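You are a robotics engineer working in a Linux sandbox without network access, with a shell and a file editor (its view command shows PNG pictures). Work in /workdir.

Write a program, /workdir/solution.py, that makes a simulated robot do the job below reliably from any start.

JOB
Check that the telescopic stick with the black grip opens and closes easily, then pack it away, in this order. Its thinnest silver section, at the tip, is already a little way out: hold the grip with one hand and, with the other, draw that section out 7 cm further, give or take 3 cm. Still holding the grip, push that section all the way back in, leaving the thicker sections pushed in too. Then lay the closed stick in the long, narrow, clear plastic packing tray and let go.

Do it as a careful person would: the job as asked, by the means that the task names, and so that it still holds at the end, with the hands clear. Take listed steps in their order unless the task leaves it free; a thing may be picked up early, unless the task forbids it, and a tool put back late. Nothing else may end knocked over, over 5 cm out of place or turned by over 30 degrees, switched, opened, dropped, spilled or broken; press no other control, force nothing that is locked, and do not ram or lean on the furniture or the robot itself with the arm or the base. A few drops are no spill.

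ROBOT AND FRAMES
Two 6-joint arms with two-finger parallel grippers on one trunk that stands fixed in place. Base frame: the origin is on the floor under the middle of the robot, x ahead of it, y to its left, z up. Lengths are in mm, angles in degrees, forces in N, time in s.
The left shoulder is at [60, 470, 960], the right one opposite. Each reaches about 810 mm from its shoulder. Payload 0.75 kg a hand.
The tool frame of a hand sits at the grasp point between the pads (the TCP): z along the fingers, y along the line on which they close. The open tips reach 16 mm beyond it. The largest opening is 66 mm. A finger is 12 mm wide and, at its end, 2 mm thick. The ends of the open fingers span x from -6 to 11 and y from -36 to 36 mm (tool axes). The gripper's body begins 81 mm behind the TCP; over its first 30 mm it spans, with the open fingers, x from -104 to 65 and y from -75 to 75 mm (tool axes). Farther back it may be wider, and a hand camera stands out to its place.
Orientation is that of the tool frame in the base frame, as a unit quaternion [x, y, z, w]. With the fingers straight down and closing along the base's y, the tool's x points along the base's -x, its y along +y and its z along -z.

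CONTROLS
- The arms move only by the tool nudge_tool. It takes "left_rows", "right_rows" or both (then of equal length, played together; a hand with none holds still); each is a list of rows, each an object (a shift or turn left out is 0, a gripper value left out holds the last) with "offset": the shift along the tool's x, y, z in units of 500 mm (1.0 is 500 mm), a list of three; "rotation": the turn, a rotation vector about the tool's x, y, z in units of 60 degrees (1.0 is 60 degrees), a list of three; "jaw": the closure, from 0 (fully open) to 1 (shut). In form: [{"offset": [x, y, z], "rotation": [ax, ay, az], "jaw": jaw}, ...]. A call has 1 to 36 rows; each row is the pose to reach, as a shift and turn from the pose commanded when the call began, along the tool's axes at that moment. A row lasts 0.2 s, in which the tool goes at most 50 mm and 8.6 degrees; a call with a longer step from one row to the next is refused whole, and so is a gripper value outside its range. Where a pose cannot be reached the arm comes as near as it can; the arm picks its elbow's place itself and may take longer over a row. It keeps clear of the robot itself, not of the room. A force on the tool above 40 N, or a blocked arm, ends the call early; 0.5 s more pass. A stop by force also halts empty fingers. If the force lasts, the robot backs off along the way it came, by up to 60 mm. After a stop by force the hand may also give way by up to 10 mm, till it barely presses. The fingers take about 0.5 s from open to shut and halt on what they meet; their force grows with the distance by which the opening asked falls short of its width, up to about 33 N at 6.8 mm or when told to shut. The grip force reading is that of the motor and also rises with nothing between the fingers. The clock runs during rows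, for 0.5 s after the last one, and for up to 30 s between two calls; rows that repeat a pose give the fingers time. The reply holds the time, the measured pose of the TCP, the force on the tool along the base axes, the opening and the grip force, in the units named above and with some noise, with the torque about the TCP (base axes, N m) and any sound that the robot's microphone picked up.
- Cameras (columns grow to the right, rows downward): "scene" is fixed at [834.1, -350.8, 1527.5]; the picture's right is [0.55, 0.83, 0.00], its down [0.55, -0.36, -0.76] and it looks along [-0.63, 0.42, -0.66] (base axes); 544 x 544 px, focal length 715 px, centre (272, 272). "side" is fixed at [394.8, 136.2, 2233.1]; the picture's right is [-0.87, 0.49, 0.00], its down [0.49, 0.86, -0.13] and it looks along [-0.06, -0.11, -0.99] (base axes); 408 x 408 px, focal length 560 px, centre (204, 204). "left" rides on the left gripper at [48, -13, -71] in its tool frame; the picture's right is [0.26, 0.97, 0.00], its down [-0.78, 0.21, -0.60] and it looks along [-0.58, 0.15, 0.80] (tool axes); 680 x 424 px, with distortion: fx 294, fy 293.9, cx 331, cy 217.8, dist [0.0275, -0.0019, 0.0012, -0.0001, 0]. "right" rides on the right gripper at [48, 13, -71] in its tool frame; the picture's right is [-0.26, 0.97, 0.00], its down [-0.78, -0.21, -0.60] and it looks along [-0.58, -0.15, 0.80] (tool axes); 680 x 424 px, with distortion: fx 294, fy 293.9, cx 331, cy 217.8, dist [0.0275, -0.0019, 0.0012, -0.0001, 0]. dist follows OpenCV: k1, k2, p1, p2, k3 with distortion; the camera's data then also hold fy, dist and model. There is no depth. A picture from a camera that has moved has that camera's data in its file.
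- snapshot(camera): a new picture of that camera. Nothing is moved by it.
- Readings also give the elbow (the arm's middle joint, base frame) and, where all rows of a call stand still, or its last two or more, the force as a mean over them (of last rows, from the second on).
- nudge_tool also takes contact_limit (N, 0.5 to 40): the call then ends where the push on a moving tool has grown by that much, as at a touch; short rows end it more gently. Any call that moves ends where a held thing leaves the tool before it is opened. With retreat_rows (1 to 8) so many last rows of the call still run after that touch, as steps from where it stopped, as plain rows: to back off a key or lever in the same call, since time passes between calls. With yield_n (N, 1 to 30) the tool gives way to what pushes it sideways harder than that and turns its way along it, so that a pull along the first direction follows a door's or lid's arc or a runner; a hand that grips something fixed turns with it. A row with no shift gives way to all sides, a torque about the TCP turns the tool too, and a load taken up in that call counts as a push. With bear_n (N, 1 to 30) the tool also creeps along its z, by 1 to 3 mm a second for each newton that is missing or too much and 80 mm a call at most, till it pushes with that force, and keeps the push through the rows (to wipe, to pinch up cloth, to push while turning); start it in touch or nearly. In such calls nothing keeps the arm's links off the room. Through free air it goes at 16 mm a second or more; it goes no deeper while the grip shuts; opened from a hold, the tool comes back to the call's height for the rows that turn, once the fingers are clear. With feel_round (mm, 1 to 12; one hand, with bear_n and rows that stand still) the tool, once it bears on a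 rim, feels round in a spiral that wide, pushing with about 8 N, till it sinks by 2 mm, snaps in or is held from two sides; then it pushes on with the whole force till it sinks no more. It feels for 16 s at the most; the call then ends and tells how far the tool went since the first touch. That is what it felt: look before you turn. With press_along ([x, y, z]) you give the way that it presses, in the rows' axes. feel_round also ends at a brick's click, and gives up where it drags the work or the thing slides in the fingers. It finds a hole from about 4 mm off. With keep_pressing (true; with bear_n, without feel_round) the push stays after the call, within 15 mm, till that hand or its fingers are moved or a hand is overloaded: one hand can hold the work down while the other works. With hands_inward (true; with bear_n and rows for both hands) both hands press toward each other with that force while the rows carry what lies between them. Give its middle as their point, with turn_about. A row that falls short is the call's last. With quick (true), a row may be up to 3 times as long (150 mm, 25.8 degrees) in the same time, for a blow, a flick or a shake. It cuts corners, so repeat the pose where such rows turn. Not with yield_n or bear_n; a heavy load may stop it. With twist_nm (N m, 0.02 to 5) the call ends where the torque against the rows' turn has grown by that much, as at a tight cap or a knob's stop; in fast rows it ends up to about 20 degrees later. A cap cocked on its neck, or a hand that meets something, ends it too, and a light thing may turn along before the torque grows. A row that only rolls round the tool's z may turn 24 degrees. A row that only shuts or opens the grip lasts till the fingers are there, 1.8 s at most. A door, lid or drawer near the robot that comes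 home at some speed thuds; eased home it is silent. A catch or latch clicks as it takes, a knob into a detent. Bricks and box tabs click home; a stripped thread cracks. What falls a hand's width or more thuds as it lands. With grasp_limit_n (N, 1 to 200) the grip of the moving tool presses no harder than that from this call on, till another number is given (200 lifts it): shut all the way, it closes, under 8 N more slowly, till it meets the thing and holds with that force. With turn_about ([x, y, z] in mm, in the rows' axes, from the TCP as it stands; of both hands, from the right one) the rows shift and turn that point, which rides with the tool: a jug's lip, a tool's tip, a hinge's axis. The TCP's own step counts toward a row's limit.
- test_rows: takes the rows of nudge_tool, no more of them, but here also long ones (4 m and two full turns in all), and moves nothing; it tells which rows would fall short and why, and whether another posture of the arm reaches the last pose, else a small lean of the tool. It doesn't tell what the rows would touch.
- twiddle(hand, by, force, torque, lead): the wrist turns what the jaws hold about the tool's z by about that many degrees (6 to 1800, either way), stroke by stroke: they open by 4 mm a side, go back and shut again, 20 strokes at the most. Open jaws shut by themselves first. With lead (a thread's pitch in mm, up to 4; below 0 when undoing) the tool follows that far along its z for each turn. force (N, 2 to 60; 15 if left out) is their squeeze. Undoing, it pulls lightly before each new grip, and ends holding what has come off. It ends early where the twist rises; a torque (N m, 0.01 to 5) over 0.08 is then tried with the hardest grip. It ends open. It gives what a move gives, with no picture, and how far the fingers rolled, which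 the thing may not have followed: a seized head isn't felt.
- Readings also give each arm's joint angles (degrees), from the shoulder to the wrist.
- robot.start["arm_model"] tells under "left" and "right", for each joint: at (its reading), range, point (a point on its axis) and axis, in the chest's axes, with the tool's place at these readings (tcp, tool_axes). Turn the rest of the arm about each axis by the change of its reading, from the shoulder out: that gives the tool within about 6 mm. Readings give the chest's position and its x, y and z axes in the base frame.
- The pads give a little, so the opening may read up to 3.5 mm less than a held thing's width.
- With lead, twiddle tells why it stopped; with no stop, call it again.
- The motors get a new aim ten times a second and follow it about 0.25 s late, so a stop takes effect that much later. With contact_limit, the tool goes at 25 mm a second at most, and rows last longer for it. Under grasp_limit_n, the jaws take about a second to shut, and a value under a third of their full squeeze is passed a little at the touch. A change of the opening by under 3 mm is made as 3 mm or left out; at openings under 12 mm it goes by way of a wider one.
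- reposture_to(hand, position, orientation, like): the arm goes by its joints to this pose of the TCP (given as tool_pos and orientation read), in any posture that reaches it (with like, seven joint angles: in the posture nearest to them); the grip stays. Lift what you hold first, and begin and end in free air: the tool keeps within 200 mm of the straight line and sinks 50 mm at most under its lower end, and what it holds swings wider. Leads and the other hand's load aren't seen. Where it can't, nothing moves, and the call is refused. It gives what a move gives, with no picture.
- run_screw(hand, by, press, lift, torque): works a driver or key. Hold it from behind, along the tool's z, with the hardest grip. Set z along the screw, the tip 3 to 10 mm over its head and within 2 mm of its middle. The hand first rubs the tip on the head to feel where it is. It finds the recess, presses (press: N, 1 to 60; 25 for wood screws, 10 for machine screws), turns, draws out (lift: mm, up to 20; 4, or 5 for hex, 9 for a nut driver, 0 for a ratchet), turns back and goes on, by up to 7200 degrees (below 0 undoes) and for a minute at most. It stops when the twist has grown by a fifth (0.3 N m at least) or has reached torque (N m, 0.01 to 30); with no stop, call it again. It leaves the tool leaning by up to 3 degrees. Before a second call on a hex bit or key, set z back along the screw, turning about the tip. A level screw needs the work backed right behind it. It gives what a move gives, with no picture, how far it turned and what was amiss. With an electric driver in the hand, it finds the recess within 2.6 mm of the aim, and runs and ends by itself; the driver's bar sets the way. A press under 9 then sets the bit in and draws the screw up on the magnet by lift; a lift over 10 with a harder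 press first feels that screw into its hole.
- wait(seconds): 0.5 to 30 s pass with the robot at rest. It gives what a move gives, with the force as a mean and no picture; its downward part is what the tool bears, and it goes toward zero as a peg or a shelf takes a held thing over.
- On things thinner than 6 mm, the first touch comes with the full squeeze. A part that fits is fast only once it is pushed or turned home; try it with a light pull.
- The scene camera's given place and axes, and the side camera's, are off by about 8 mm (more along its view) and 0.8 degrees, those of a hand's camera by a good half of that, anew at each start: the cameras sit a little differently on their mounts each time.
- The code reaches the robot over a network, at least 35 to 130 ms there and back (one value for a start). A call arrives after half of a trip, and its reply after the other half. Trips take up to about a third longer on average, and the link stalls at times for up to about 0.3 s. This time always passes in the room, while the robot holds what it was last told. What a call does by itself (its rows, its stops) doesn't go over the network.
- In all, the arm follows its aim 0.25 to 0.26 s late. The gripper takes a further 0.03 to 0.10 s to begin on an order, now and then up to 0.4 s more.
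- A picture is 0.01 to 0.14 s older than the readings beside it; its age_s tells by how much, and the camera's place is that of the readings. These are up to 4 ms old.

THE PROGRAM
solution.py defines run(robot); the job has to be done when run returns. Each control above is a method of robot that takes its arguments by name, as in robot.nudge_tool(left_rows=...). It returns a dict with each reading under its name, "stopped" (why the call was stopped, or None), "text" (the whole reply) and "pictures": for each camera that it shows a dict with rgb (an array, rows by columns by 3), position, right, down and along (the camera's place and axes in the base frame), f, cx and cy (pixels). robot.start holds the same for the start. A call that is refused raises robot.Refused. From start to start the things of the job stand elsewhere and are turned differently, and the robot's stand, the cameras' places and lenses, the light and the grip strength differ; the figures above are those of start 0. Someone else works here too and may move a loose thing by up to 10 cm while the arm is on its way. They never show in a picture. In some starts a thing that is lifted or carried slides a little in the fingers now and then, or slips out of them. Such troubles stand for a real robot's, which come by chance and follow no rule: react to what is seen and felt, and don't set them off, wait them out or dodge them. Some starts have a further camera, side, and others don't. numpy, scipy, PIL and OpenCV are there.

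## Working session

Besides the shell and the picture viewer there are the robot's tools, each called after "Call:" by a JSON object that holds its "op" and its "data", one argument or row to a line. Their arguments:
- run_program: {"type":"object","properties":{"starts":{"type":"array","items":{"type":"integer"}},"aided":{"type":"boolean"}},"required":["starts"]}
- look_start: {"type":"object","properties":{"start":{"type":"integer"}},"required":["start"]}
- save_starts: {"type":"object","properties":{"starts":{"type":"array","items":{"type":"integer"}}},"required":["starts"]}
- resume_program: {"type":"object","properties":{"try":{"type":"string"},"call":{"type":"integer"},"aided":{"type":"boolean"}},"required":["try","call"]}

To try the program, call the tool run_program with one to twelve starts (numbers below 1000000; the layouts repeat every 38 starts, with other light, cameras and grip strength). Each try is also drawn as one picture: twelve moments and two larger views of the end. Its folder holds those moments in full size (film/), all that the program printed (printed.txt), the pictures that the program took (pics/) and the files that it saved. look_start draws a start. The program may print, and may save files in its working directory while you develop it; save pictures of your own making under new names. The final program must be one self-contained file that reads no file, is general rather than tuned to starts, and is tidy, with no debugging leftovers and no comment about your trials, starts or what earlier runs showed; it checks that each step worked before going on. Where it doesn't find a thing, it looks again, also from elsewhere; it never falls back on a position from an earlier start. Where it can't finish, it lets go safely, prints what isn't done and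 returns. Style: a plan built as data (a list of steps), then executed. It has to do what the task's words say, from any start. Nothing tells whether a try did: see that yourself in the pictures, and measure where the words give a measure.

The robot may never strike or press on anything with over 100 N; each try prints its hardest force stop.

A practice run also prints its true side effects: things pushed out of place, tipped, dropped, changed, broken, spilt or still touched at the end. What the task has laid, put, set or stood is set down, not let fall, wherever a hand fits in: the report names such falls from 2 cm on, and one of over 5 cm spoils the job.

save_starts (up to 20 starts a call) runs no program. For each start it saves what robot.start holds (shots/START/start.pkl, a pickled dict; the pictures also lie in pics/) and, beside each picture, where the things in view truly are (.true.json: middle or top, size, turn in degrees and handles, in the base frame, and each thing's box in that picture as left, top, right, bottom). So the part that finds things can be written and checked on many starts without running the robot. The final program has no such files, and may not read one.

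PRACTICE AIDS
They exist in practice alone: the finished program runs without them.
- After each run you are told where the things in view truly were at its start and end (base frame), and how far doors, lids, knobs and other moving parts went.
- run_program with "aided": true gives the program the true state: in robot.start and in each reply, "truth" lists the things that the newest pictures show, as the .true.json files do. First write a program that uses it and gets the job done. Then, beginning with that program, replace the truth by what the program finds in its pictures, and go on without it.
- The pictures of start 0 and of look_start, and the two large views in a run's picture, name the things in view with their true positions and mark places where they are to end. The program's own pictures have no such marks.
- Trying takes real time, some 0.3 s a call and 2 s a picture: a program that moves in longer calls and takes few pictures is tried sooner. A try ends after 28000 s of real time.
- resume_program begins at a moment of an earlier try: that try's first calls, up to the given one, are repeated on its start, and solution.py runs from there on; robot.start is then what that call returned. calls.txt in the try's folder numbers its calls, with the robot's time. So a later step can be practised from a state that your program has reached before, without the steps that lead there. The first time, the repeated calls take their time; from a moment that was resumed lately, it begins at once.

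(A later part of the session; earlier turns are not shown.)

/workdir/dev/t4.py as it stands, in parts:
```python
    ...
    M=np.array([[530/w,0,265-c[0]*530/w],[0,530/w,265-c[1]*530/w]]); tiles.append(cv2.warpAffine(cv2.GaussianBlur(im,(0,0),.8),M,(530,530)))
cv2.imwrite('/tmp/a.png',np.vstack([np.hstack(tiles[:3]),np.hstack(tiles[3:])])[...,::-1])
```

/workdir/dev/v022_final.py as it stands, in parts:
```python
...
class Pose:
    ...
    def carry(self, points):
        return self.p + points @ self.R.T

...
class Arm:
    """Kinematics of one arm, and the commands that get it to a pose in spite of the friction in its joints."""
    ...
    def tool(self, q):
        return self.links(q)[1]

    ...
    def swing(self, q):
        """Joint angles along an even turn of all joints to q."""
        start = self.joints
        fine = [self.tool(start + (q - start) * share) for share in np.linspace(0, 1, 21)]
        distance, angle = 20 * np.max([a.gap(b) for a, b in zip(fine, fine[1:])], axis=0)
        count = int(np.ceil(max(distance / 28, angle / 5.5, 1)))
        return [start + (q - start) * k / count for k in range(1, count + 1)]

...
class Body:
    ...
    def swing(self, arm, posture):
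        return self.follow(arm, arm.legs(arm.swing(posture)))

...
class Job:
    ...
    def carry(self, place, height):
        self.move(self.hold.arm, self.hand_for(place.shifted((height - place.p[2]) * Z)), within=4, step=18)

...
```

Call:
{"op": "run_program", "data": {
  "starts": [141,179,2011,2012,2013,2014,2015,2016,2017,2018,2019,2020]
}}

```text
start 141: the simulator could not run this start; take another

start 179: the simulator could not run this start; take another

start 2011: the program ran to its end; ended at 128 s after 121 calls; force stops 0; side effects: none; picture: runs/023_start2011/film.png
truly, at the start (base frame, mm): telescopic stick middle [406.0, 238.0, 940.0], turned -79.0 degrees; stick tip section middle [392.0, 163.0, 940.0], slid to 35.0 (shut 0.0, open 218.0); clear packing tray middle [510.0, 156.0, 937.0], turned -77.0 degrees; practice wall middle [460.0, -610.0, 1080.0], turned 90.0 degrees; practice wall hatch middle [520.0, -608.0, 1014.0], turned to 0.0 degrees (shut 0.0, open 130.0); wrist cord middle [496.0, 380.0, 932.0]; zip case lid middle [462.0, 455.0, 945.0], turned to 167.3 degrees (shut 0.0, open 178.0); white charging lead middle [445.0, 475.0, 940.0]; lid pocket cord middle [482.0, 458.0, 950.0]; lid pocket cord middle [495.0, 460.0, 950.0]; quick start card middle [496.0, 460.0, 943.0], turned 95.0 degrees; camera light button middle [630.0, 189.0, 956.0], slid to -0.0 (shut 0.0, open 2.0); lid pocket cord middle [508.0, 461.0, 950.0]; camera power button middle [632.0, 172.0, 956.0], slid to -0.0 (shut 0.0, open 2.0); inspection camera middle [630.0, 189.0, 943.0], turned 98.0 degrees; small white plug middle [504.0, 471.0, 944.0], turned 95.0 degrees
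truly, at the end (base frame, mm): telescopic stick middle [508.0, 172.0, 945.0], turned 13.0 degrees; stick tip section middle [517.0, 131.0, 945.0], slid to 0.0 (shut 0.0, open 218.0); clear packing tray middle [510.0, 156.0, 937.0], turned -77.0 degrees; practice drain pipe middle [698.0, -390.0, 990.0], turned 90.0 degrees; practice wall middle [461.0, -609.0, 1080.0], turned 90.0 degrees; mirror tip middle [645.0, -75.0, 952.0], turned 68.0 degrees; practice wall hatch middle [522.0, -608.0, 1014.0], turned to 0.0 degrees (shut 0.0, open 130.0); meter pin cover middle [657.0, -526.0, 942.0], turned 100.0 degrees; magnet tip middle [660.0, -30.0, 956.0], turned 63.0 degrees; hook tip middle [645.0, 15.0, 960.0], turned 59.0 degrees
truly, parts that move: stick tip section slides from 0 (shut) to 218 (open) mm: 35 at the start, -0 to 107.6 on the way, 0 at the end; practice wall hatch turns from 0 (shut) to 130 (open) degrees: 0 at the start, 0 to 0 on the way, 0 at the end; zip case lid turns from 0 (shut) to 178 (open) degrees: 167.3 at the start, 167.3 to 167.3 on the way, 167.3 at the end; camera light button slides from 0 (shut) to 2 (open) mm: -0 at the start, -0 to -0 on the way, -0 at the end; camera power button slides from 0 (shut) to 2 (open) mm: -0 at the start, -0 to -0 on the way, -0 at the end; stick first section slides from 0 (shut) to 218 (open) mm: 0 at the start, 0 to 0.4 on the way, 0 at the end; stick second section slides from 0 (shut) to 218 (open) mm: 0 at the start, 0 to 0.5 on the way, 0 at the end; stick third section slides from 0 (shut) to 218 (open) mm: 0 at the start, 0 to 0.5 on the way, 0 at the end
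The stick has been opened and closed, and lies in the tray.

start 2012: the program ran to its end; ended at 175 s after 148 calls; force stops 2, the hardest at 40 N; side effects: none; picture: runs/023_start2012/film.png
truly, at the start (base frame, mm): telescopic stick middle [456.0, 88.0, 940.0], turned -79.0 degrees; stick tip section middle [442.0, 13.0, 940.0], slid to 35.0 (shut 0.0, open 218.0); clear packing tray middle [602.0, 15.0, 937.0], turned 96.0 degrees; stick fourth section middle [452.0, 68.0, 940.0], slid to 0.0 (shut 0.0, open 218.0); stick third section middle [453.0, 72.0, 940.0], slid to 0.0 (shut 0.0, open 218.0); stick second section middle [454.0, 76.0, 940.0], slid to 0.0 (shut 0.0, open 218.0); stick first section middle [454.0, 80.0, 940.0], slid to 0.0 (shut 0.0, open 218.0); wrist cord middle [546.0, 230.0, 932.0]; zip case lid middle [512.0, 305.0, 945.0], turned to 167.3 degrees (shut 0.0, open 178.0); lid pocket cord middle [516.0, 307.0, 950.0]; white charging lead middle [495.0, 325.0, 940.0]; lid pocket cord middle [545.0, 310.0, 950.0]; quick start card middle [546.0, 310.0, 943.0], turned 95.0 degrees; lid pocket cord middle [558.0, 311.0, 950.0]; small white plug middle [554.0, 321.0, 944.0], turned 95.0 degrees; big white plug middle [549.0, 335.0, 941.0], turned 95.0 degrees
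truly, at the end (base frame, mm): telescopic stick middle [600.0, 30.0, 945.0], turned -174.0 degrees; stick tip section middle [605.0, -12.0, 945.0], slid to 0.0 (shut 0.0, open 218.0); clear packing tray middle [601.0, 15.0, 937.0], turned 96.0 degrees; mirror tip middle [695.0, -225.0, 952.0], turned 68.0 degrees; magnet tip middle [710.0, -180.0, 956.0], turned 63.0 degrees; hook tip middle [695.0, -135.0, 960.0], turned 59.0 degrees; stick fourth section middle [603.0, 9.0, 945.0], slid to 0.0 (shut 0.0, open 218.0); camera power button middle [682.0, 22.0, 956.0], slid to -0.0 (shut 0.0, open 2.0); camera light button middle [680.0, 39.0, 956.0], slid to -0.0 (shut 0.0, open 2.0); inspection camera middle [680.0, 39.0, 943.0], turned 98.0 degrees; practice drain pipe middle [748.0, -540.0, 990.0], turned 90.0 degrees
truly, parts that move: stick tip section slides from 0 (shut) to 218 (open) mm: 35 at the start, -0 to 104.2 on the way, 0 at the end; stick fourth section slides from 0 (shut) to 218 (open) mm: 0 at the start, 0 to 0.6 on the way, 0 at the end; stick third section slides from 0 (shut) to 218 (open) mm: 0 at the start, 0 to 0.5 on the way, 0 at the end; stick second section slides from 0 (shut) to 218 (open) mm: 0 at the start, 0 to 0.5 on the way, 0 at the end; stick first section slides from 0 (shut) to 218 (open) mm: 0 at the start, 0 to 0.4 on the way, 0.1 at the end; zip case lid turns from 0 (shut) to 178 (open) degrees: 167.3 at the start, 167.3 to 167.4 on the way, 167.4 at the end; camera light button slides from 0 (shut) to 2 (open) mm: -0 at the start, -0 to -0 on the way, -0 at the end; camera power button slides from 0 (shut) to 2 (open) mm: -0 at the start, -0 to -0 on the way, -0 at the end
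The stick has been opened and closed, and lies in the tray.

start 2013: the program ran to its end; ended at 162 s after 140 calls; force stops 0; side effects: none; picture: runs/023_start2013/film.png
truly, at the start (base frame, mm): telescopic stick middle [456.0, 188.0, 940.0], turned -79.0 degrees; stick tip section middle [442.0, 113.0, 940.0], slid to 35.0 (shut 0.0, open 218.0); clear packing tray middle [575.0, 42.0, 937.0], turned 94.0 degrees; stick first section middle [454.0, 180.0, 940.0], slid to 0.0 (shut 0.0, open 218.0); wrist cord middle [546.0, 330.0, 932.0]; zip case lid middle [512.0, 405.0, 945.0], turned to 167.3 degrees (shut 0.0, open 178.0); lid pocket cord middle [516.0, 407.0, 950.0]; white charging lead middle [495.0, 425.0, 940.0]; lid pocket cord middle [532.0, 408.0, 950.0]; lid pocket cord middle [545.0, 410.0, 950.0]; quick start card middle [546.0, 410.0, 943.0], turned 95.0 degrees; lid pocket cord middle [558.0, 411.0, 950.0]; small white plug middle [554.0, 421.0, 944.0], turned 95.0 degrees
truly, at the end (base frame, mm): telescopic stick middle [573.0, 57.0, 945.0], turned -175.0 degrees; stick tip section middle [576.0, 16.0, 945.0], slid to 0.0 (shut 0.0, open 218.0); clear packing tray middle [575.0, 42.0, 937.0], turned 94.0 degrees; mirror tip middle [695.0, -125.0, 952.0], turned 68.0 degrees; magnet tip middle [710.0, -80.0, 956.0], turned 63.0 degrees; practice drain pipe middle [748.0, -440.0, 990.0], turned 90.0 degrees; practice wall middle [510.0, -660.0, 1080.0], turned 90.0 degrees; hook tip middle [695.0, -35.0, 960.0], turned 59.0 degrees
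truly, parts that move: stick tip section slides from 0 (shut) to 218 (open) mm: 35 at the start, -0 to 104.6 on the way, 0 at the end; stick first section slides from 0 (shut) to 218 (open) mm: 0 at the start, 0 to 0.4 on the way, 0 at the end; zip case lid turns from 0 (shut) to 178 (open) degrees: 167.3 at the start, 167.3 to 167.3 on the way, 167.3 at the end; camera power button slides from 0 (shut) to 2 (open) mm: -0 at the start, -0 to -0 on the way, -0 at the end; camera light button slides from 0 (shut) to 2 (open) mm: -0 at the start, -0 to -0 on the way, -0 at the end; stick fourth section slides from 0 (shut) to 218 (open) mm: 0 at the start, 0 to 0.6 on the way, 0 at the end; stick third section slides from 0 (shut) to 218 (open) mm: 0 at the start, 0 to 0.5 on the way, 0 at the end; stick second section slides from 0 (shut) to 218 (open) mm: 0 at the start, 0 to 0.4 on the way, 0 at the end
The stick has been opened and closed, and lies in the tray.

start 2014: the simulator could not run this start; take another

start 2015: the program ran to its end; ended at 160 s after 141 calls; force stops 0; side effects: none; picture: runs/023_start2015/film.png
truly, at the start (base frame, mm): telescopic stick middle [406.0, 188.0, 940.0], turned -79.0 degrees; stick tip section middle [392.0, 113.0, 940.0], slid to 35.0 (shut 0.0, open 218.0); clear packing tray middle [551.0, -32.0, 937.0], turned 96.0 degrees; foam windscreen middle [198.0, 432.0, 1300.0], turned 72.0 degrees; microphone middle [236.0, 462.0, 1254.0], turned to 0.0 degrees (shut 0.0, open 25.0); wrist cord middle [496.0, 330.0, 932.0]; zip case lid middle [462.0, 405.0, 945.0], turned to 167.3 degrees (shut 0.0, open 178.0); white charging lead middle [445.0, 425.0, 940.0]; quick start card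 middle [496.0, 410.0, 943.0], turned 95.0 degrees; small white plug middle [504.0, 421.0, 944.0], turned 95.0 degrees; camera light button middle [630.0, 139.0, 956.0], slid to -0.0 (shut 0.0, open 2.0); camera power button middle [632.0, 122.0, 956.0], slid to -0.0 (shut 0.0, open 2.0); mirror tip middle [645.0, -125.0, 952.0], turned 68.0 degrees; inspection camera middle [630.0, 139.0, 943.0], turned 98.0 degrees; big white plug middle [499.0, 435.0, 941.0], turned 95.0 degrees; hook tip middle [645.0, -35.0, 960.0], turned 59.0 degrees
truly, at the end (base frame, mm): telescopic stick middle [554.0, -15.0, 945.0], turned 6.0 degrees; stick tip section middle [558.0, -56.0, 945.0], slid to 0.0 (shut 0.0, open 218.0); clear packing tray middle [551.0, -32.0, 937.0], turned 96.0 degrees; stick fourth section middle [556.0, -35.0, 945.0], slid to 0.0 (shut 0.0, open 218.0); mirror tip middle [645.0, -125.0, 952.0], turned 68.0 degrees; stick third section middle [555.0, -31.0, 945.0], slid to 0.0 (shut 0.0, open 218.0); stick second section middle [555.0, -28.0, 945.0], slid to 0.0 (shut 0.0, open 218.0); magnet tip middle [660.0, -80.0, 956.0], turned 63.0 degrees; practice drain pipe middle [698.0, -440.0, 990.0], turned 90.0 degrees; hook tip middle [645.0, -35.0, 960.0], turned 59.0 degrees; practice wall middle [460.0, -660.0, 1080.0], turned 90.0 degrees; wrist cord middle [484.0, 146.0, 937.0]
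truly, parts that move: stick tip section slides from 0 (shut) to 218 (open) mm: 35 at the start, -0 to 104.7 on the way, 0 at the end; microphone turns from 0 (shut) to 25 (open) degrees: 0 at the start, 0 to 0 on the way, 0 at the end; zip case lid turns from 0 (shut) to 178 (open) degrees: 167.3 at the start, 167.3 to 167.3 on the way, 167.3 at the end; camera light button slides from 0 (shut) to 2 (open) mm: -0 at the start, -0 to -0 on the way, -0 at the end; camera power button slides from 0 (shut) to 2 (open) mm: -0 at the start, -0 to -0 on the way, -0 at the end; viewer power button slides from 0 (shut) to 2 (open) mm: -0 at the start, -0 to -0 on the way, -0 at the end; stick fourth section slides from 0 (shut) to 218 (open) mm: 0 at the start, 0 to 0.6 on the way, 0 at the end; stick third section slides from 0 (shut) to 218 (open) mm: 0 at the start, 0 to 0.5 on the way, 0 at the end
Setback while trying to take the black grip in the left hand: things lie otherwise than was planned for.
The stick has been opened and closed, and lies in the tray.

start 2016: the program ran to its end; ended at 134 s after 130 calls; force stops 0; side effects: none; picture: runs/023_start2016/film.png
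truly, at the start (base frame, mm): telescopic stick middle [456.0, 88.0, 940.0], turned -79.0 degrees; stick tip section middle [442.0, 13.0, 940.0], slid to 35.0 (shut 0.0, open 218.0); clear packing tray middle [612.0, -89.0, 937.0], turned -92.0 degrees; stick fourth section middle [452.0, 68.0, 940.0], slid to 0.0 (shut 0.0, open 218.0); stick third section middle [453.0, 72.0, 940.0], slid to 0.0 (shut 0.0, open 218.0); stick second section middle [454.0, 76.0, 940.0], slid to 0.0 (shut 0.0, open 218.0); stick first section middle [454.0, 80.0, 940.0], slid to 0.0 (shut 0.0, open 218.0); wrist cord middle [546.0, 230.0, 932.0]; zip case lid middle [512.0, 305.0, 945.0], turned to 167.3 degrees (shut 0.0, open 178.0); lid pocket cord middle [516.0, 307.0, 950.0]; white charging lead middle [495.0, 325.0, 940.0]; lid pocket cord middle [532.0, 308.0, 950.0]; lid pocket cord middle [545.0, 310.0, 950.0]; quick start card middle [546.0, 310.0, 943.0], turned 95.0 degrees; lid pocket cord middle [558.0, 311.0, 950.0]; small white plug middle [554.0, 321.0, 944.0], turned 95.0 degrees
truly, at the end (base frame, mm): telescopic stick middle [611.0, -73.0, 945.0], turned 178.0 degrees; stick tip section middle [610.0, -114.0, 945.0], slid to 0.0 (shut 0.0, open 218.0); clear packing tray middle [611.0, -89.0, 937.0], turned -92.0 degrees; stick fourth section middle [611.0, -94.0, 945.0], slid to 0.0 (shut 0.0, open 218.0); stick third section middle [611.0, -90.0, 945.0], slid to 0.0 (shut 0.0, open 218.0); stick second section middle [611.0, -86.0, 945.0], slid to 0.0 (shut 0.0, open 218.0); stick first section middle [611.0, -82.0, 945.0], slid to 0.0 (shut 0.0, open 218.0); mirror tip middle [695.0, -225.0, 952.0], turned 68.0 degrees; magnet tip middle [710.0, -180.0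, 956.0], turned 63.0 degrees; hook tip middle [695.0, -135.0, 960.0], turned 59.0 degrees; camera power button middle [682.0, 22.0, 956.0], slid to -0.0 (shut 0.0, open 2.0); inspection camera middle [680.0, 39.0, 943.0], turned 98.0 degrees; practice drain pipe middle [748.0, -540.0, 990.0], turned 90.0 degrees
truly, parts that move: stick tip section slides from 0 (shut) to 218 (open) mm: 35 at the start, -0 to 104.1 on the way, 0 at the end; stick fourth section slides from 0 (shut) to 218 (open) mm: 0 at the start, 0 to 0.6 on the way, 0 at the end; stick third section slides from 0 (shut) to 218 (open) mm: 0 at the start, 0 to 0.5 on the way, 0 at the end; stick second section slides from 0 (shut) to 218 (open) mm: 0 at the start, 0 to 0.5 on the way, 0 at the end; stick first section slides from 0 (shut) to 218 (open) mm: 0 at the start, 0 to 0.4 on the way, 0 at the end; zip case lid turns from 0 (shut) to 178 (open) degrees: 167.3 at the start, 167.3 to 167.4 on the way, 167.4 at the end; camera light button slides from 0 (shut) to 2 (open) mm: -0 at the start, -0 to -0 on the way, -0 at the end; camera power button slides from 0 (shut) to 2 (open) mm: -0 at the start, -0 to -0 on the way, -0 at the end
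The stick has been opened and closed, and lies in the tray.

start 2017: the program ran to its end; ended at 190 s after 155 calls; force stops 0; side effects: none; picture: runs/023_start2017/film.png
truly, at the start (base frame, mm): telescopic stick middle [356.0, 188.0, 940.0], turned -79.0 degrees; stick tip section middle [342.0, 113.0, 940.0], slid to 35.0 (shut 0.0, open 218.0); clear packing tray middle [480.0, 53.0, 937.0], turned -84.0 degrees; warranty card middle [297.0, 555.0, 930.0], turned 107.0 degrees; specification leaflet middle [336.0, 599.0, 931.0], its own corners [[401.0, 542.0, 930.0], [402.0, 557.0, 931.0], [263.0, 570.0, 931.0], [262.0, 555.0, 931.0]], 57% lying open; microphone lead middle [269.0, 616.0, 1213.0]; camera box middle [449.0, 740.0, 976.0], turned -1.0 degrees; zip case middle [404.0, 492.0, 940.0], turned 95.0 degrees; case zip middle [454.0, 546.0, 948.0], slid to 0.0 (shut 104.0, open 0.0); user guide leaflet middle [477.0, 611.0, 931.0], its own corners [[544.0, 557.0, 930.0], [545.0, 572.0, 930.0], [405.0, 579.0, 930.0], [404.0, 564.0, 930.0]], 57% lying open; microphone mute switch middle [219.0, 454.0, 1250.0], slid to 0.0 (shut 0.0, open 10.0); microphone middle [186.0, 461.0, 1254.0], turned to -0.0 degrees (shut 0.0, open 25.0); white charging lead middle [395.0, 425.0, 940.0]; zip case lid middle [412.0, 405.0, 945.0], turned to 167.3 degrees (shut 0.0, open 178.0); lid pocket cord middle [416.0, 407.0, 950.0]; microphone bracket middle [201.0, 541.0, 1335.0], turned to 0.0 degrees (shut 0.0, open -25.0)
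truly, at the end (base frame, mm): telescopic stick middle [479.0, 70.0, 945.0], turned 5.0 degrees; stick tip section middle [483.0, 29.0, 945.0], slid to 0.0 (shut 0.0, open 218.0); clear packing tray middle [479.0, 53.0, 937.0], turned -84.0 degrees; mirror tip middle [595.0, -125.0, 952.0], turned 68.0 degrees; practice drain pipe middle [648.0, -440.0, 990.0], turned 90.0 degrees; magnet tip middle [610.0, -80.0, 956.0], turned 63.0 degrees; hook tip middle [595.0, -35.0, 960.0], turned 59.0 degrees; stick fourth section middle [481.0, 49.0, 945.0], slid to 0.0 (shut 0.0, open 218.0); stick third section middle [481.0, 53.0, 945.0], slid to 0.0 (shut 0.0, open 218.0); stick second section middle [480.0, 57.0, 945.0], slid to 0.0 (shut 0.0, open 218.0); stick first section middle [480.0, 61.0, 945.0], slid to 0.0 (shut 0.0, open 218.0); meter pin cover middle [607.0, -576.0, 942.0], turned 100.0 degrees; practice wall middle [410.0, -660.0, 1080.0], turned 90.0 degrees; practice wall hatch middle [470.0, -658.0, 1014.0], turned to 0.0 degrees (shut 0.0, open 130.0); wrist cord middle [424.0, 203.0, 938.0]; steel parts dish middle [720.0, -35.0, 944.0], turned 90.0 degrees
truly, parts that move: stick tip section slides from 0 (shut) to 218 (open) mm: 35 at the start, -0 to 107.7 on the way, 0 at the end; case zip slides from 104 (shut) to 0 (open) mm: 0 at the start, 0 to 0 on the way, 0 at the end; microphone mute switch slides from 0 (shut) to 10 (open) mm: 0 at the start, 0 to 0 on the way, 0 at the end; microphone turns from 0 (shut) to 25 (open) degrees: -0 at the start, -0.1 to -0 on the way, -0.1 at the end; zip case lid turns from 0 (shut) to 178 (open) degrees: 167.3 at the start, 167.3 to 167.3 on the way, 167.3 at the end; microphone bracket turns from 0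 (shut) to -25 (open) degrees: 0 at the start, 0 to 0 on the way, 0 at the end; boom lock knob turns from 0 (shut) to 120 (open) degrees: 0 at the start, 0 to 0 on the way, 0 at the end; practice wall hatch turns from 0 (shut) to 130 (open) degrees: 0 at the start, 0 to 0 on the way, 0 at the end
The stick has been opened and closed, and lies in the tray.

start 2018: the program ran to its end; ended at 151 s after 157 calls; force stops 0; side effects: none; picture: runs/023_start2018/film.png
truly, at the start (base frame, mm): telescopic stick middle [456.0, 188.0, 940.0], turned -79.0 degrees; stick tip section middle [442.0, 113.0, 940.0], slid to 35.0 (shut 0.0, open 218.0); clear packing tray middle [626.0, 66.0, 937.0], turned 91.0 degrees; stick second section middle [454.0, 176.0, 940.0], slid to 0.0 (shut 0.0, open 218.0); stick first section middle [454.0, 180.0, 940.0], slid to 0.0 (shut 0.0, open 218.0); wrist cord middle [546.0, 330.0, 932.0]; zip case lid middle [512.0, 405.0, 945.0], turned to 167.3 degrees (shut 0.0, open 178.0); white charging lead middle [495.0, 425.0, 940.0]
truly, at the end (base frame, mm): telescopic stick middle [622.0, 82.0, 944.0], turned -179.0 degrees; stick tip section middle [623.0, 40.0, 944.0], slid to 0.0 (shut 0.0, open 218.0); clear packing tray middle [626.0, 66.0, 937.0], turned 91.0 degrees; mirror tip middle [695.0, -125.0, 952.0], turned 68.0 degrees; magnet tip middle [710.0, -80.0, 956.0], turned 63.0 degrees; practice drain pipe middle [748.0, -440.0, 990.0], turned 90.0 degrees; practice wall middle [510.0, -660.0, 1080.0], turned 90.0 degrees; hook tip middle [695.0, -35.0, 960.0], turned 59.0 degrees; stick fourth section middle [622.0, 61.0, 944.0], slid to 0.0 (shut 0.0, open 218.0); stick third section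 middle [622.0, 65.0, 944.0], slid to 0.0 (shut 0.0, open 218.0); stick second section middle [622.0, 69.0, 944.0], slid to 0.0 (shut 0.0, open 218.0); stick first section middle [622.0, 73.0, 944.0], slid to 0.0 (shut 0.0, open 218.0); meter pin cover middle [707.0, -576.0, 942.0], turned 100.0 degrees
truly, parts that move: stick tip section slides from 0 (shut) to 218 (open) mm: 35 at the start, -0 to 102.5 on the way, 0 at the end; stick second section slides from 0 (shut) to 218 (open) mm: 0 at the start, 0 to 0.4 on the way, 0 at the end; stick first section slides from 0 (shut) to 218 (open) mm: 0 at the start, 0 to 0.4 on the way, 0 at the end; zip case lid turns from 0 (shut) to 178 (open) degrees: 167.3 at the start, 167.3 to 167.3 on the way, 167.3 at the end; camera power button slides from 0 (shut) to 2 (open) mm: -0 at the start, -0 to -0 on the way, -0 at the end; camera light button slides from 0 (shut) to 2 (open) mm: -0 at the start, -0 to -0 on the way, -0 at the end; viewer power button slides from 0 (shut) to 2 (open) mm: -0 at the start, -0 to -0 on the way, -0 at the end; stick fourth section slides from 0 (shut) to 218 (open) mm: 0 at the start, 0 to 0.5 on the way, 0 at the end
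The stick has been opened and closed, and lies in the tray.

start 2019: the program ran to its end; ended at 162 s after 159 calls; force stops 0; side effects: none; picture: runs/023_start2019/film.png
truly, at the start (base frame, mm): telescopic stick middle [456.0, 188.0, 940.0], turned -79.0 degrees; stick tip section middle [442.0, 113.0, 940.0], slid to 35.0 (shut 0.0, open 218.0); clear packing tray middle [605.0, 62.0, 937.0], turned -92.0 degrees; wrist cord middle [546.0, 330.0, 932.0]; zip case lid middle [512.0, 405.0, 945.0], turned to 167.3 degrees (shut 0.0, open 178.0); lid pocket cord middle [516.0, 407.0, 950.0]; white charging lead middle [495.0, 425.0, 940.0]; lid pocket cord middle [532.0, 408.0, 950.0]; lid pocket cord middle [545.0, 410.0, 950.0]; quick start card middle [546.0, 410.0, 943.0], turned 95.0 degrees; lid pocket cord middle [558.0, 411.0, 950.0]; small white plug middle [554.0, 421.0, 944.0], turned 95.0 degrees; big white plug middle [549.0, 435.0, 941.0], turned 95.0 degrees; camera light button middle [680.0, 139.0, 956.0], slid to -0.0 (shut 0.0, open 2.0); camera power button middle [682.0, 122.0, 956.0], slid to -0.0 (shut 0.0, open 2.0); zip case middle [504.0, 492.0, 940.0], turned 95.0 degrees
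truly, at the end (base frame, mm): telescopic stick middle [606.0, 79.0, 945.0], turned 180.0 degrees; stick tip section middle [606.0, 37.0, 945.0], slid to 0.0 (shut 0.0, open 218.0); clear packing tray middle [603.0, 63.0, 937.0], turned -91.0 degrees; mirror tip middle [695.0, -125.0, 952.0], turned 68.0 degrees; magnet tip middle [710.0, -80.0, 956.0], turned 63.0 degrees; practice drain pipe middle [748.0, -440.0, 990.0], turned 90.0 degrees; practice wall middle [510.0, -660.0, 1080.0], turned 90.0 degrees; hook tip middle [695.0, -35.0, 960.0], turned 59.0 degrees
truly, parts that move: stick tip section slides from 0 (shut) to 218 (open) mm: 35 at the start, -0 to 102.8 on the way, 0 at the end; zip case lid turns from 0 (shut) to 178 (open) degrees: 167.3 at the start, 167.3 to 167.3 on the way, 167.3 at the end; camera light button slides from 0 (shut) to 2 (open) mm: -0 at the start, -0 to -0 on the way, -0 at the end; camera power button slides from 0 (shut) to 2 (open) mm: -0 at the start, -0 to -0 on the way, -0 at the end; viewer power button slides from 0 (shut) to 2 (open) mm: -0 at the start, -0 to -0 on the way, -0 at the end; stick fourth section slides from 0 (shut) to 218 (open) mm: 0 at the start, 0 to 0.6 on the way, 0 at the end; stick third section slides from 0 (shut) to 218 (open) mm: 0 at the start, 0 to 0.5 on the way, 0 at the end; stick second section slides from 0 (shut) to 218 (open) mm: 0 at the start, 0 to 0.5 on the way, 0 at the end
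The stick has been opened and closed, and lies in the tray.

start 2020: the program ran to its end; ended at 165 s after 166 calls; force stops 0; side effects: none; picture: runs/023_start2020/film.png
truly, at the start (base frame, mm): telescopic stick middle [456.0, 238.0, 940.0], turned -79.0 degrees; stick tip section middle [442.0, 163.0, 940.0], slid to 35.0 (shut 0.0, open 218.0); clear packing tray middle [571.0, 9.0, 937.0], turned 90.0 degrees; stick first section middle [454.0, 230.0, 940.0], slid to 0.0 (shut 0.0, open 218.0); wrist cord middle [546.0, 380.0, 932.0]; zip case lid middle [512.0, 455.0, 945.0], turned to 167.3 degrees (shut 0.0, open 178.0); white charging lead middle [495.0, 475.0, 940.0]; lid pocket cord middle [532.0, 458.0, 950.0]; quick start card middle [546.0, 460.0, 943.0], turned 95.0 degrees; lid pocket cord middle [558.0, 461.0, 950.0]; small white plug middle [554.0, 471.0, 944.0], turned 95.0 degrees; camera light button middle [680.0, 189.0, 956.0], slid to -0.0 (shut 0.0, open 2.0); big white plug middle [549.0, 485.0, 941.0], turned 95.0 degrees; camera power button middle [682.0, 172.0, 956.0], slid to -0.0 (shut 0.0, open 2.0); inspection camera middle [680.0, 189.0, 943.0], turned 98.0 degrees; mirror tip middle [695.0, -75.0, 952.0], turned 68.0 degrees
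truly, at the end (base frame, mm): telescopic stick middle [568.0, 25.0, 944.0], turned -18.0 degrees; stick tip section middle [568.0, -16.0, 944.0], slid to 0.0 (shut 0.0, open 218.0); clear packing tray middle [567.0, 9.0, 937.0], turned 91.0 degrees; practice wall middle [510.0, -610.0, 1080.0], turned 90.0 degrees; practice drain pipe middle [748.0, -390.0, 990.0], turned 90.0 degrees; mirror tip middle [695.0, -75.0, 952.0], turned 68.0 degrees; magnet tip middle [710.0, -30.0, 956.0], turned 63.0 degrees; hook tip middle [695.0, 15.0, 960.0], turned 59.0 degrees
truly, parts that move: stick tip section slides from 0 (shut) to 218 (open) mm: 35 at the start, -0 to 101.6 on the way, 0 at the end; stick first section slides from 0 (shut) to 218 (open) mm: 0 at the start, 0 to 0.5 on the way, 0 at the end; zip case lid turns from 0 (shut) to 178 (open) degrees: 167.3 at the start, 167.3 to 167.3 on the way, 167.3 at the end; camera light button slides from 0 (shut) to 2 (open) mm: -0 at the start, -0 to -0 on the way, -0 at the end; camera power button slides from 0 (shut) to 2 (open) mm: -0 at the start, -0 to -0 on the way, -0 at the end; stick fourth section slides from 0 (shut) to 218 (open) mm: 0 at the start, 0 to 0.6 on the way, 0 at the end; stick third section slides from 0 (shut) to 218 (open) mm: 0 at the start, 0 to 0.5 on the way, 0 at the end; stick second section slides from 0 (shut) to 218 (open) mm: 0 at the start, 0 to 0.5 on the way, 0 at the end
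The stick has been opened and closed, and lies in the tray.
```

View /workdir/runs/023_start2011/film.png

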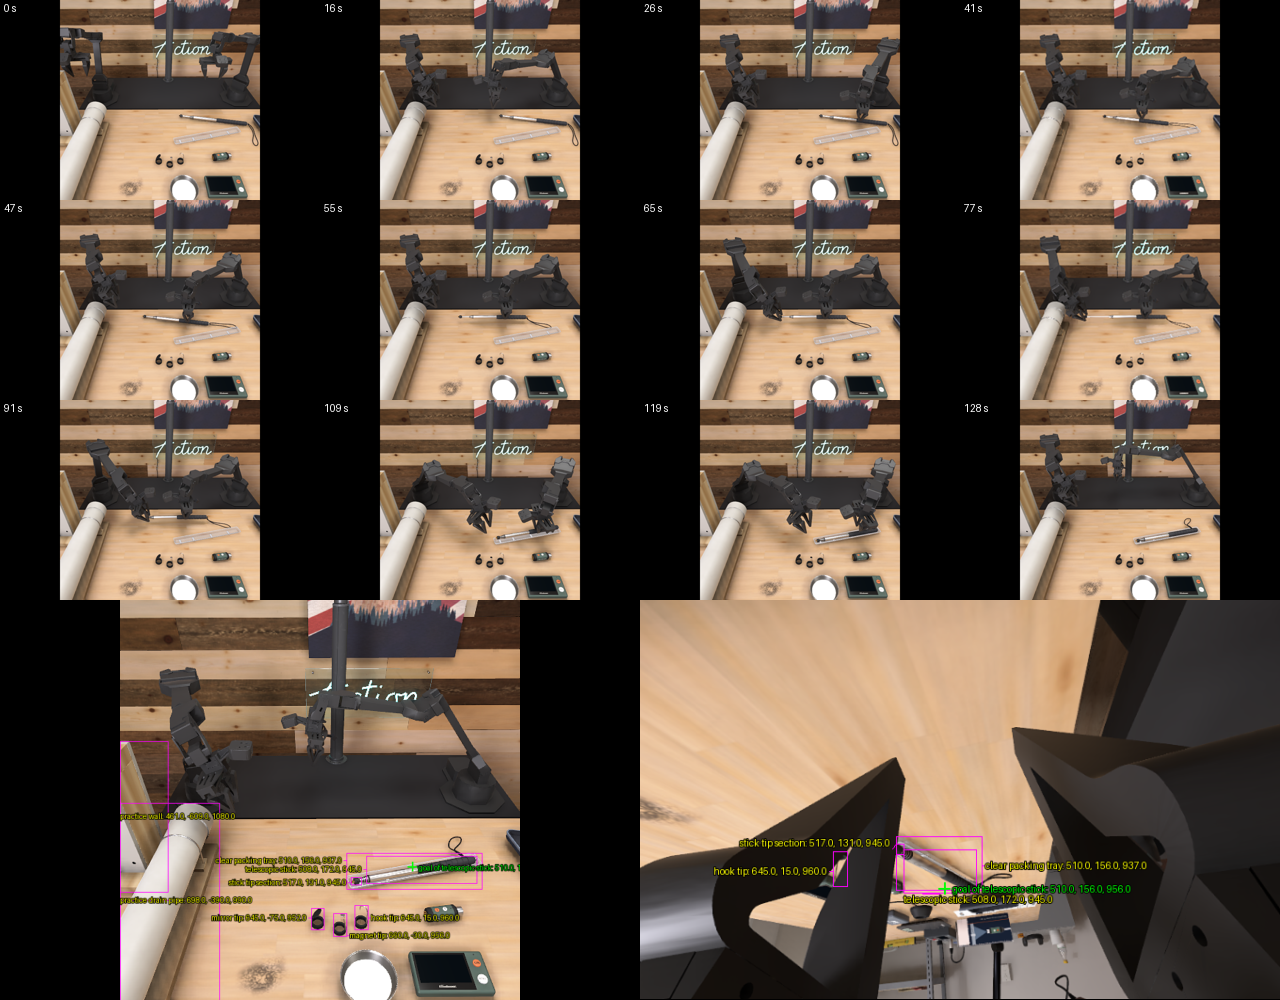

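```bash
cd /workdir; python3 - <<'E'
import pickle,glob,json,numpy as np,os
np.set_printoptions(precision=0,suppress=True,linewidth=200)
rows=[]
for d in sorted(glob.glob('shots/*'),key=lambda s:int(s.split('/')[1])):
    f=d+'/start.pkl'
    if not os.path.exists(f): continue
    s=pickle.load(open(f,'rb'))
    th={}
    for j in glob.glob(d+'/**/*.true.json',recursive=True):
        t=json.load(open(j)); 
        for x in (t if isinstance(t,list) else t['things']): th[x['name']]=x
    S=th.get('telescopic stick',{}).get('centre')
    w=th.get('practice wall')
    print(d.split('/')[1],S[:2] if S else None,np.array(s['right_tool_pos']),np.array(s['right_joint angles']), {k:v for k,v in w.items() if k in('centre','size')} if w else '')
E
```

```text
0 [406.0, 138.0] [ 271. -105. 1131.] [ 60.  16.   0.  55.   0. 110.  60.] 
1 [406.0, 188.0] [ 281.  -74. 1130.] [ 61.  25.   0.  40.   0. 115.  61.] 
2 [456.0, 88.0] [ 260. -130. 1131.] [ 60.  10.   0.  64.   0. 107.  60.] 
4 [456.0, 188.0] [ 274.  -97. 1131.] [ 60.  18.   0.  51.   0. 111.  60.] 
5 [456.0, 188.0] [ 282.  -69. 1131.] [ 61.  27.   0.  37.   0. 117.  61.] 
6 [456.0, 238.0] [ 282.  -69. 1130.] [ 61.  27.   0.  37.   0. 116.  61.] 
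7 [456.0, 238.0] [ 280.  -79. 1130.] [ 61.  24.   0.  43.   0. 114.  60.] 
8 [456.0, 189.0] [ 284.  -62. 1130.] [ 61.  30.   0.  32.   0. 119.  61.] 
10 [456.0, 188.0] [ 285.  -57. 1130.] [ 61.  33.   0.  27.   0. 121.  61.] 
11 [456.0, 89.0] [ 264. -120. 1157.] [ 60.  14.   0.  52.   0. 115.  60.] 
12 [406.0, 138.0] [ 269. -109. 1130.] [ 60.  15.   0.  56.   0. 109.  60.] 
13 [456.0, 189.0] [ 286.  -54. 1130.] [ 62.  35.   0.  23.   0. 122.  61.] 
14 [456.0, 188.0] [ 284.  -62. 1130.] [ 61.  30.   0.  32.   0. 119.  61.] 
16 [456.0, 188.0] [ 282.  -69. 1130.] [ 61.  28.   0.  37.   0. 117.  61.] 
17 [506.0, 238.0] [ 287.  -50. 1130.] [ 62.  35.   0.  23.   0. 122.  61.] 
19 [456.0, 138.0] [ 273.  -99. 1131.] [ 60.  18.   0.  52.   0. 111.  60.] 
20 [456.0, 138.0] [ 264. -121. 1131.] [ 60.  12.   0.  61.   0. 108.  60.] 
21 [456.0, 188.0] [ 280.  -76. 1130.] [ 61.  25.   0.  41.   0. 115.  61.] 
22 [506.0, 238.0] [ 282.  -69. 1130.] [ 61.  28.   0.  37.   0. 117.  61.] 
23 [456.0, 139.0] [ 260. -128. 1130.] [ 60.  10.   0.  63.   0. 107.  60.] 
24 [456.0, 88.0] [ 300. -188. 1131.] [ 50.   4.   0.  71.  -0. 105.  50.] 
25 [456.0, 138.0] [ 276.  -88. 1130.] [ 60.  21.   0.  47.   0. 112.  60.] 
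26 [506.0, 188.0] [ 277.  -85. 1130.] [ 61.  22.   0.  46.   0. 113.  60.] 
28 [356.0, 188.0] [ 276.  -89. 1131.] [ 60.  21.   0.  48.   0. 112.  60.] 
29 [506.0, 188.0] [ 281.  -71. 1130.] [ 61.  26.   0.  38.   0. 116.  61.] 
30 [456.0, 88.0] [ 298. -191. 1131.] [ 50.   4.   0.  72.   0. 105.  49.] 
31 [456.0, 138.0] [ 271. -103. 1130.] [ 60.  17.   0.  54.   0. 110.  60.] 
32 [456.0, 138.0] [ 261. -128. 1131.] [ 60.  10.   0.  63.   0. 107.  60.] 
33 [506.0, 238.0] [ 286.  -50. 1130.] [ 62.  38.   0.  17.   0. 126.  62.] 
34 [456.0, 138.0] [ 275.  -93. 1131.] [ 60.  19.   0.  50.   0. 112.  60.] 
35 [406.0, 238.0] [ 300. -470. 1158.] [ -0. -19.   0.  91.  -0. 109.   0.] {'centre': [460.0, -610.0, 1080.0], 'size': [270.0, 200.0, 300.0]}
36 [456.0, 89.0] [ 266. -117. 1131.] [ 60.  13.   0.  59.   0. 108.  60.] 
37 [456.0, 189.0] [ 281.  -73. 1130.] [ 61.  26.   0.  39.   0. 116.  61.] 
39 [406.0, 189.0] [ 269. -110. 1155.] [ 60.  17.   0.  48.  -0. 116.  60.] 
```

```bash
cd /workdir && python3 - <<'E'
import cv2,glob,numpy as np
fs=sorted(glob.glob('runs/023_start2011/film/*.png'))
I=[cv2.imread(f) for f in fs]; print(I[0].shape)
h,w=I[0].shape[:2]
crop=lambda im: cv2.cvtColor(im[int(h*.40):int(h*.68),0:int(w*.085)],cv2.COLOR_BGR2GRAY).astype(np.float32)
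for f,im in zip(fs,I):
    print(f.split('/')[-1],np.round(cv2.phaseCorrelate(crop(I[-1]),crop(im))[0],2),np.abs(crop(I[-1])-crop(im)).mean().round(2))
P=[cv2.imread(f) for f in sorted(glob.glob('runs/023_start2011/pics/000_*.png'))]
print(sorted(glob.glob('runs/023_start2011/pics/000_*.png')))
H=544
cv2.imwrite('/tmp/a.png',np.hstack([cv2.resize(p,(int(p.shape[1]*H/p.shape[0]),H)) for p in P if p.shape[1]!=680]+[cv2.resize(cv2.imread('runs/023_start2011/pics/000_right.png'),(680,424)).repeat(1,0)[:0].reshape(H,0,3)] ))
cv2.imwrite('/tmp/b.png',cv2.imread('runs/023_start2011/pics/000_right.png'))
E
```

```text
(400, 640, 3)
00_0s.png [27. 60.] 0.0
01_16s.png [27. 60.] 0.0
02_26s.png [27. 60.] 0.0
03_41s.png [27. 60.] 0.0
04_47s.png [27. 60.] 0.0
05_55s.png [27. 60.] 0.0
06_65s.png [27. 60.] 0.0
07_77s.png [27. 60.] 0.0
08_91s.png [27. 60.] 0.0
09_109s.png [27. 60.] 0.0
10_119s.png [27. 60.] 0.0
11_128s.png [27. 60.] 0.0
['runs/023_start2011/pics/000_left.png', 'runs/023_start2011/pics/000_right.png', 'runs/023_start2011/pics/000_scene.png', 'runs/023_start2011/pics/000_side.png']
```

View /tmp/a.png

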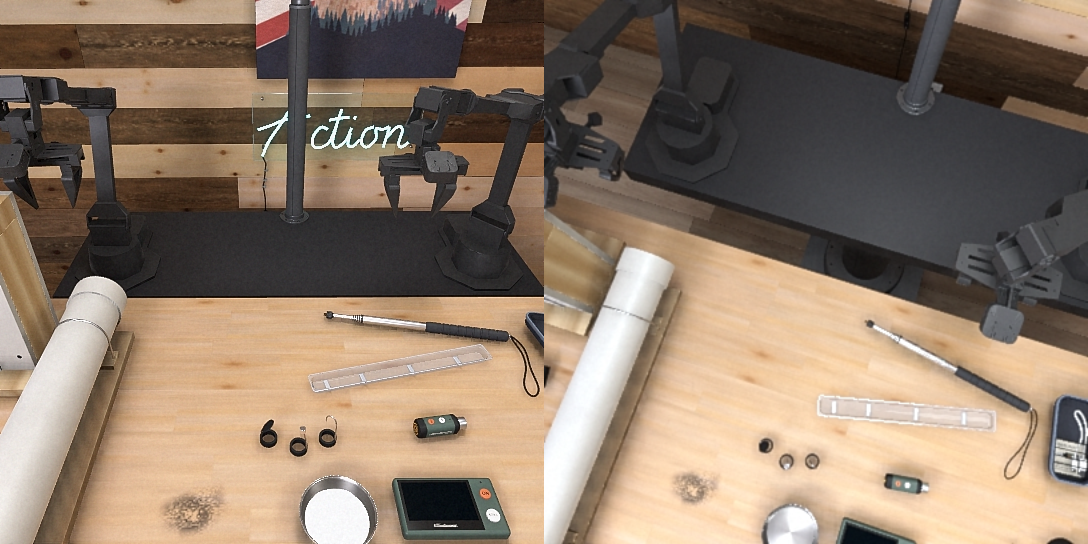

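```bash
cd /workdir && python3 - <<'E'
import cv2,glob,numpy as np
fs=sorted(glob.glob('runs/023_start2011/film/*.png'))
I=[cv2.imread(f) for f in fs]
crop=lambda im: cv2.cvtColor(im[165:285,121:150],cv2.COLOR_BGR2GRAY).astype(np.float32)
for f,im in zip(fs,I):
    print(f.split('/')[-1],np.round(cv2.phaseCorrelate(crop(I[-1]),crop(im))[0],2),np.abs(crop(I[-1])-crop(im)).mean().round(2))
import json
for j in glob.glob('shots/35/**/*.true.json',recursive=True):
    t=json.load(open(j))
    for x in (t if isinstance(t,list) else t['things']):
        if 'practice' in x['name']: print(j.split('/')[-1],x)
E
ls runs | grep -E "start(35|.*35)$"; python3 - <<'E'
import sys; sys.path.insert(0,'/workdir')
import pickle,numpy as np, solution as S
np.set_printoptions(precision=0,suppress=True,linewidth=200)
s=pickle.load(open('/workdir/shots/35/start.pkl','rb'))
a=S.Arm('right',s)
box=np.array([[x,y,z] for x in(-104,65) for y in (-75,75) for z in(-81,-111)])
for q in [a.joints]+a.swing(np.array(S.RIGHT_READY,float)):
    P=a.tool(q); c=P.carry(box); k=np.argmin(c[:,1]-c[:,0]); print(q,P.p,'corner',c[k],'wrist',P.carry(-200*S.Z))
E
```

```text
00_0s.png [ 0.24 -0.27] 3.7
01_16s.png [ 0.01 -0.01] 0.2
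02_26s.png [ 0.01 -0.02] 0.19
03_41s.png [-0.    0.19] 4.08
04_47s.png [ 0.01 -0.  ] 0.26
05_55s.png [ 0.   -0.01] 0.28
06_65s.png [ 0.   -0.02] 1.06
07_77s.png [0.02 0.2 ] 4.31
08_91s.png [ 0.   -0.01] 1.1
09_109s.png [ 0.03 -0.02] 1.39
10_119s.png [ 0.02 -0.02] 1.43
11_128s.png [0. 0.] 0.0
000_side.true.json {'name': 'practice wall', 'centre': [460.0, -610.0, 1080.0], 'size': [270.0, 200.0, 300.0], 'yaw': 90.0, 'tilt': 0, 'foot_top_z': [930.0, 1230.0]}
000_side.true.json {'name': 'practice wall hatch', 'centre': [520.0, -608.0, 1014.0], 'handles': [[538.0, -552.0, 1015.0]], 'moves': 'turns', 'axis': [0.0, 0.0, -1.0], 'pivot': [521.0, -690.0, 1010.0], 'now': 0.0, 'shut_open': [0.0, 130.0]}
000_scene.true.json {'name': 'practice wall', 'centre': [460.0, -610.0, 1080.0], 'size': [270.0, 200.0, 300.0], 'yaw': 90.0, 'tilt': 0, 'foot_top_z': [930.0, 1230.0], 'box': [0, 192, 67, 383]}
000_scene.true.json {'name': 'practice wall hatch', 'centre': [520.0, -608.0, 1014.0], 'handles': [[538.0, -552.0, 1015.0]], 'moves': 'turns', 'axis': [0.0, 0.0, -1.0], 'pivot': [521.0, -690.0, 1010.0], 'now': 0.0, 'shut_open': [0.0, 130.0], 'box': [0, 344, 8, 357]}
000_right.true.json {'name': 'practice wall', 'centre': [460.0, -610.0, 1080.0], 'size': [270.0, 200.0, 300.0], 'yaw': 90.0, 'tilt': 0, 'foot_top_z': [930.0, 1230.0], 'box': [3, 130, 395, 444]}
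000_right.true.json {'name': 'practice wall hatch', 'centre': [520.0, -608.0, 1014.0], 'handles': [[538.0, -552.0, 1015.0]], 'moves': 'turns', 'axis': [0.0, 0.0, -1.0], 'pivot': [521.0, -690.0, 1010.0], 'now': 0.0, 'shut_open': [0.0, 130.0]}
000_left.true.json {'name': 'practice wall', 'centre': [460.0, -610.0, 1080.0], 'size': [270.0, 200.0, 300.0], 'yaw': 90.0, 'tilt': 0, 'foot_top_z': [930.0, 1230.0]}
000_left.true.json {'name': 'practice wall hatch', 'centre': [520.0, -608.0, 1014.0], 'handles': [[538.0, -552.0, 1015.0]], 'moves': 'turns', 'axis': [0.0, 0.0, -1.0], 'pivot': [521.0, -690.0, 1010.0], 'now': 0.0, 'shut_open': [0.0, 130.0]}
[ -0. -19.  91.  -0. 109.   0.] [ 300. -470. 1158.] corner [ 405. -545. 1268.] wrist [ 302. -470. 1358.]
[  1. -18.  91.   1. 107.  -4.] [ 309. -463. 1153.] corner [ 419. -530. 1263.] wrist [ 309. -466. 1353.]
[  2. -17.  91.   2. 106.  -8.] [ 317. -454. 1149.] corner [ 432. -513. 1258.] wrist [ 316. -461. 1349.]
[  3. -16.  91.   3. 105. -11.] [ 324. -446. 1144.] corner [ 443. -496. 1254.] wrist [ 323. -456. 1344.]
[  4. -15.  91.   4. 103. -15.] [ 332. -437. 1139.] corner [ 454. -479. 1249.] wrist [ 329. -450. 1339.]
[  5. -14.  91.   5. 102. -19.] [ 339. -428. 1134.] corner [ 463. -461. 1245.] wrist [ 335. -445. 1333.]
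[  6. -13.  91.   6. 100. -23.] [ 346. -418. 1129.] corner [ 471. -442. 1241.] wrist [ 341. -439. 1328.]
[  7. -12.  91.   7.  99. -26.] [ 352. -408. 1124.] corner [ 477. -424. 1237.] wrist [ 347. -433. 1323.]
[  8. -11.  91.   8.  97. -30.] [ 358. -398. 1119.] corner [ 483. -405. 1234.] wrist [ 353. -427. 1317.]
[  9. -10.  91.   9.  96. -34.] [ 363. -388. 1114.] corner [ 487. -387. 1230.] wrist [ 358. -420. 1312.]
[ 11.  -9.  91.  10.  94. -38.] [ 369. -378. 1109.] corner [ 381. -494. 1201.] wrist [ 363. -414. 1306.]
[ 12.  -8.  91.  11.  93. -42.] [ 373. -367. 1104.] corner [ 394. -484. 1194.] wrist [ 368. -407. 1300.]
[ 13.  -7.  92.  12.  91. -45.] [ 378. -356. 1099.] corner [ 406. -473. 1187.] wrist [ 373. -400. 1294.]
[ 14.  -6.  92.  13.  90. -49.] [ 382. -345. 1094.] corner [ 418. -461. 1181.] wrist [ 377. -393. 1288.]
[ 15.  -5.  92.  14.  88. -53.] [ 386. -334. 1089.] corner [ 429. -448. 1174.] wrist [ 381. -386. 1282.]
[ 16.  -4.  92.  15.  87. -57.] [ 389. -323. 1083.] corner [ 439. -435. 1168.] wrist [ 385. -378. 1276.]
[ 17.  -3.  92.  16.  85. -61.] [ 392. -312. 1078.] corner [ 449. -421. 1162.] wrist [ 389. -370. 1269.]
[ 18.  -2.  92.  17.  84. -64.] [ 395. -301. 1073.] corner [ 458. -407. 1156.] wrist [ 392. -363. 1263.]
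[ 19.  -1.  92.  18.  82. -68.] [ 397. -290. 1067.] corner [ 466. -392. 1150.] wrist [ 395. -355. 1256.]
[ 20.   0.  92.  19.  81. -72.] [ 399. -278. 1062.] corner [ 474. -377. 1144.] wrist [ 398. -347. 1250.]
```

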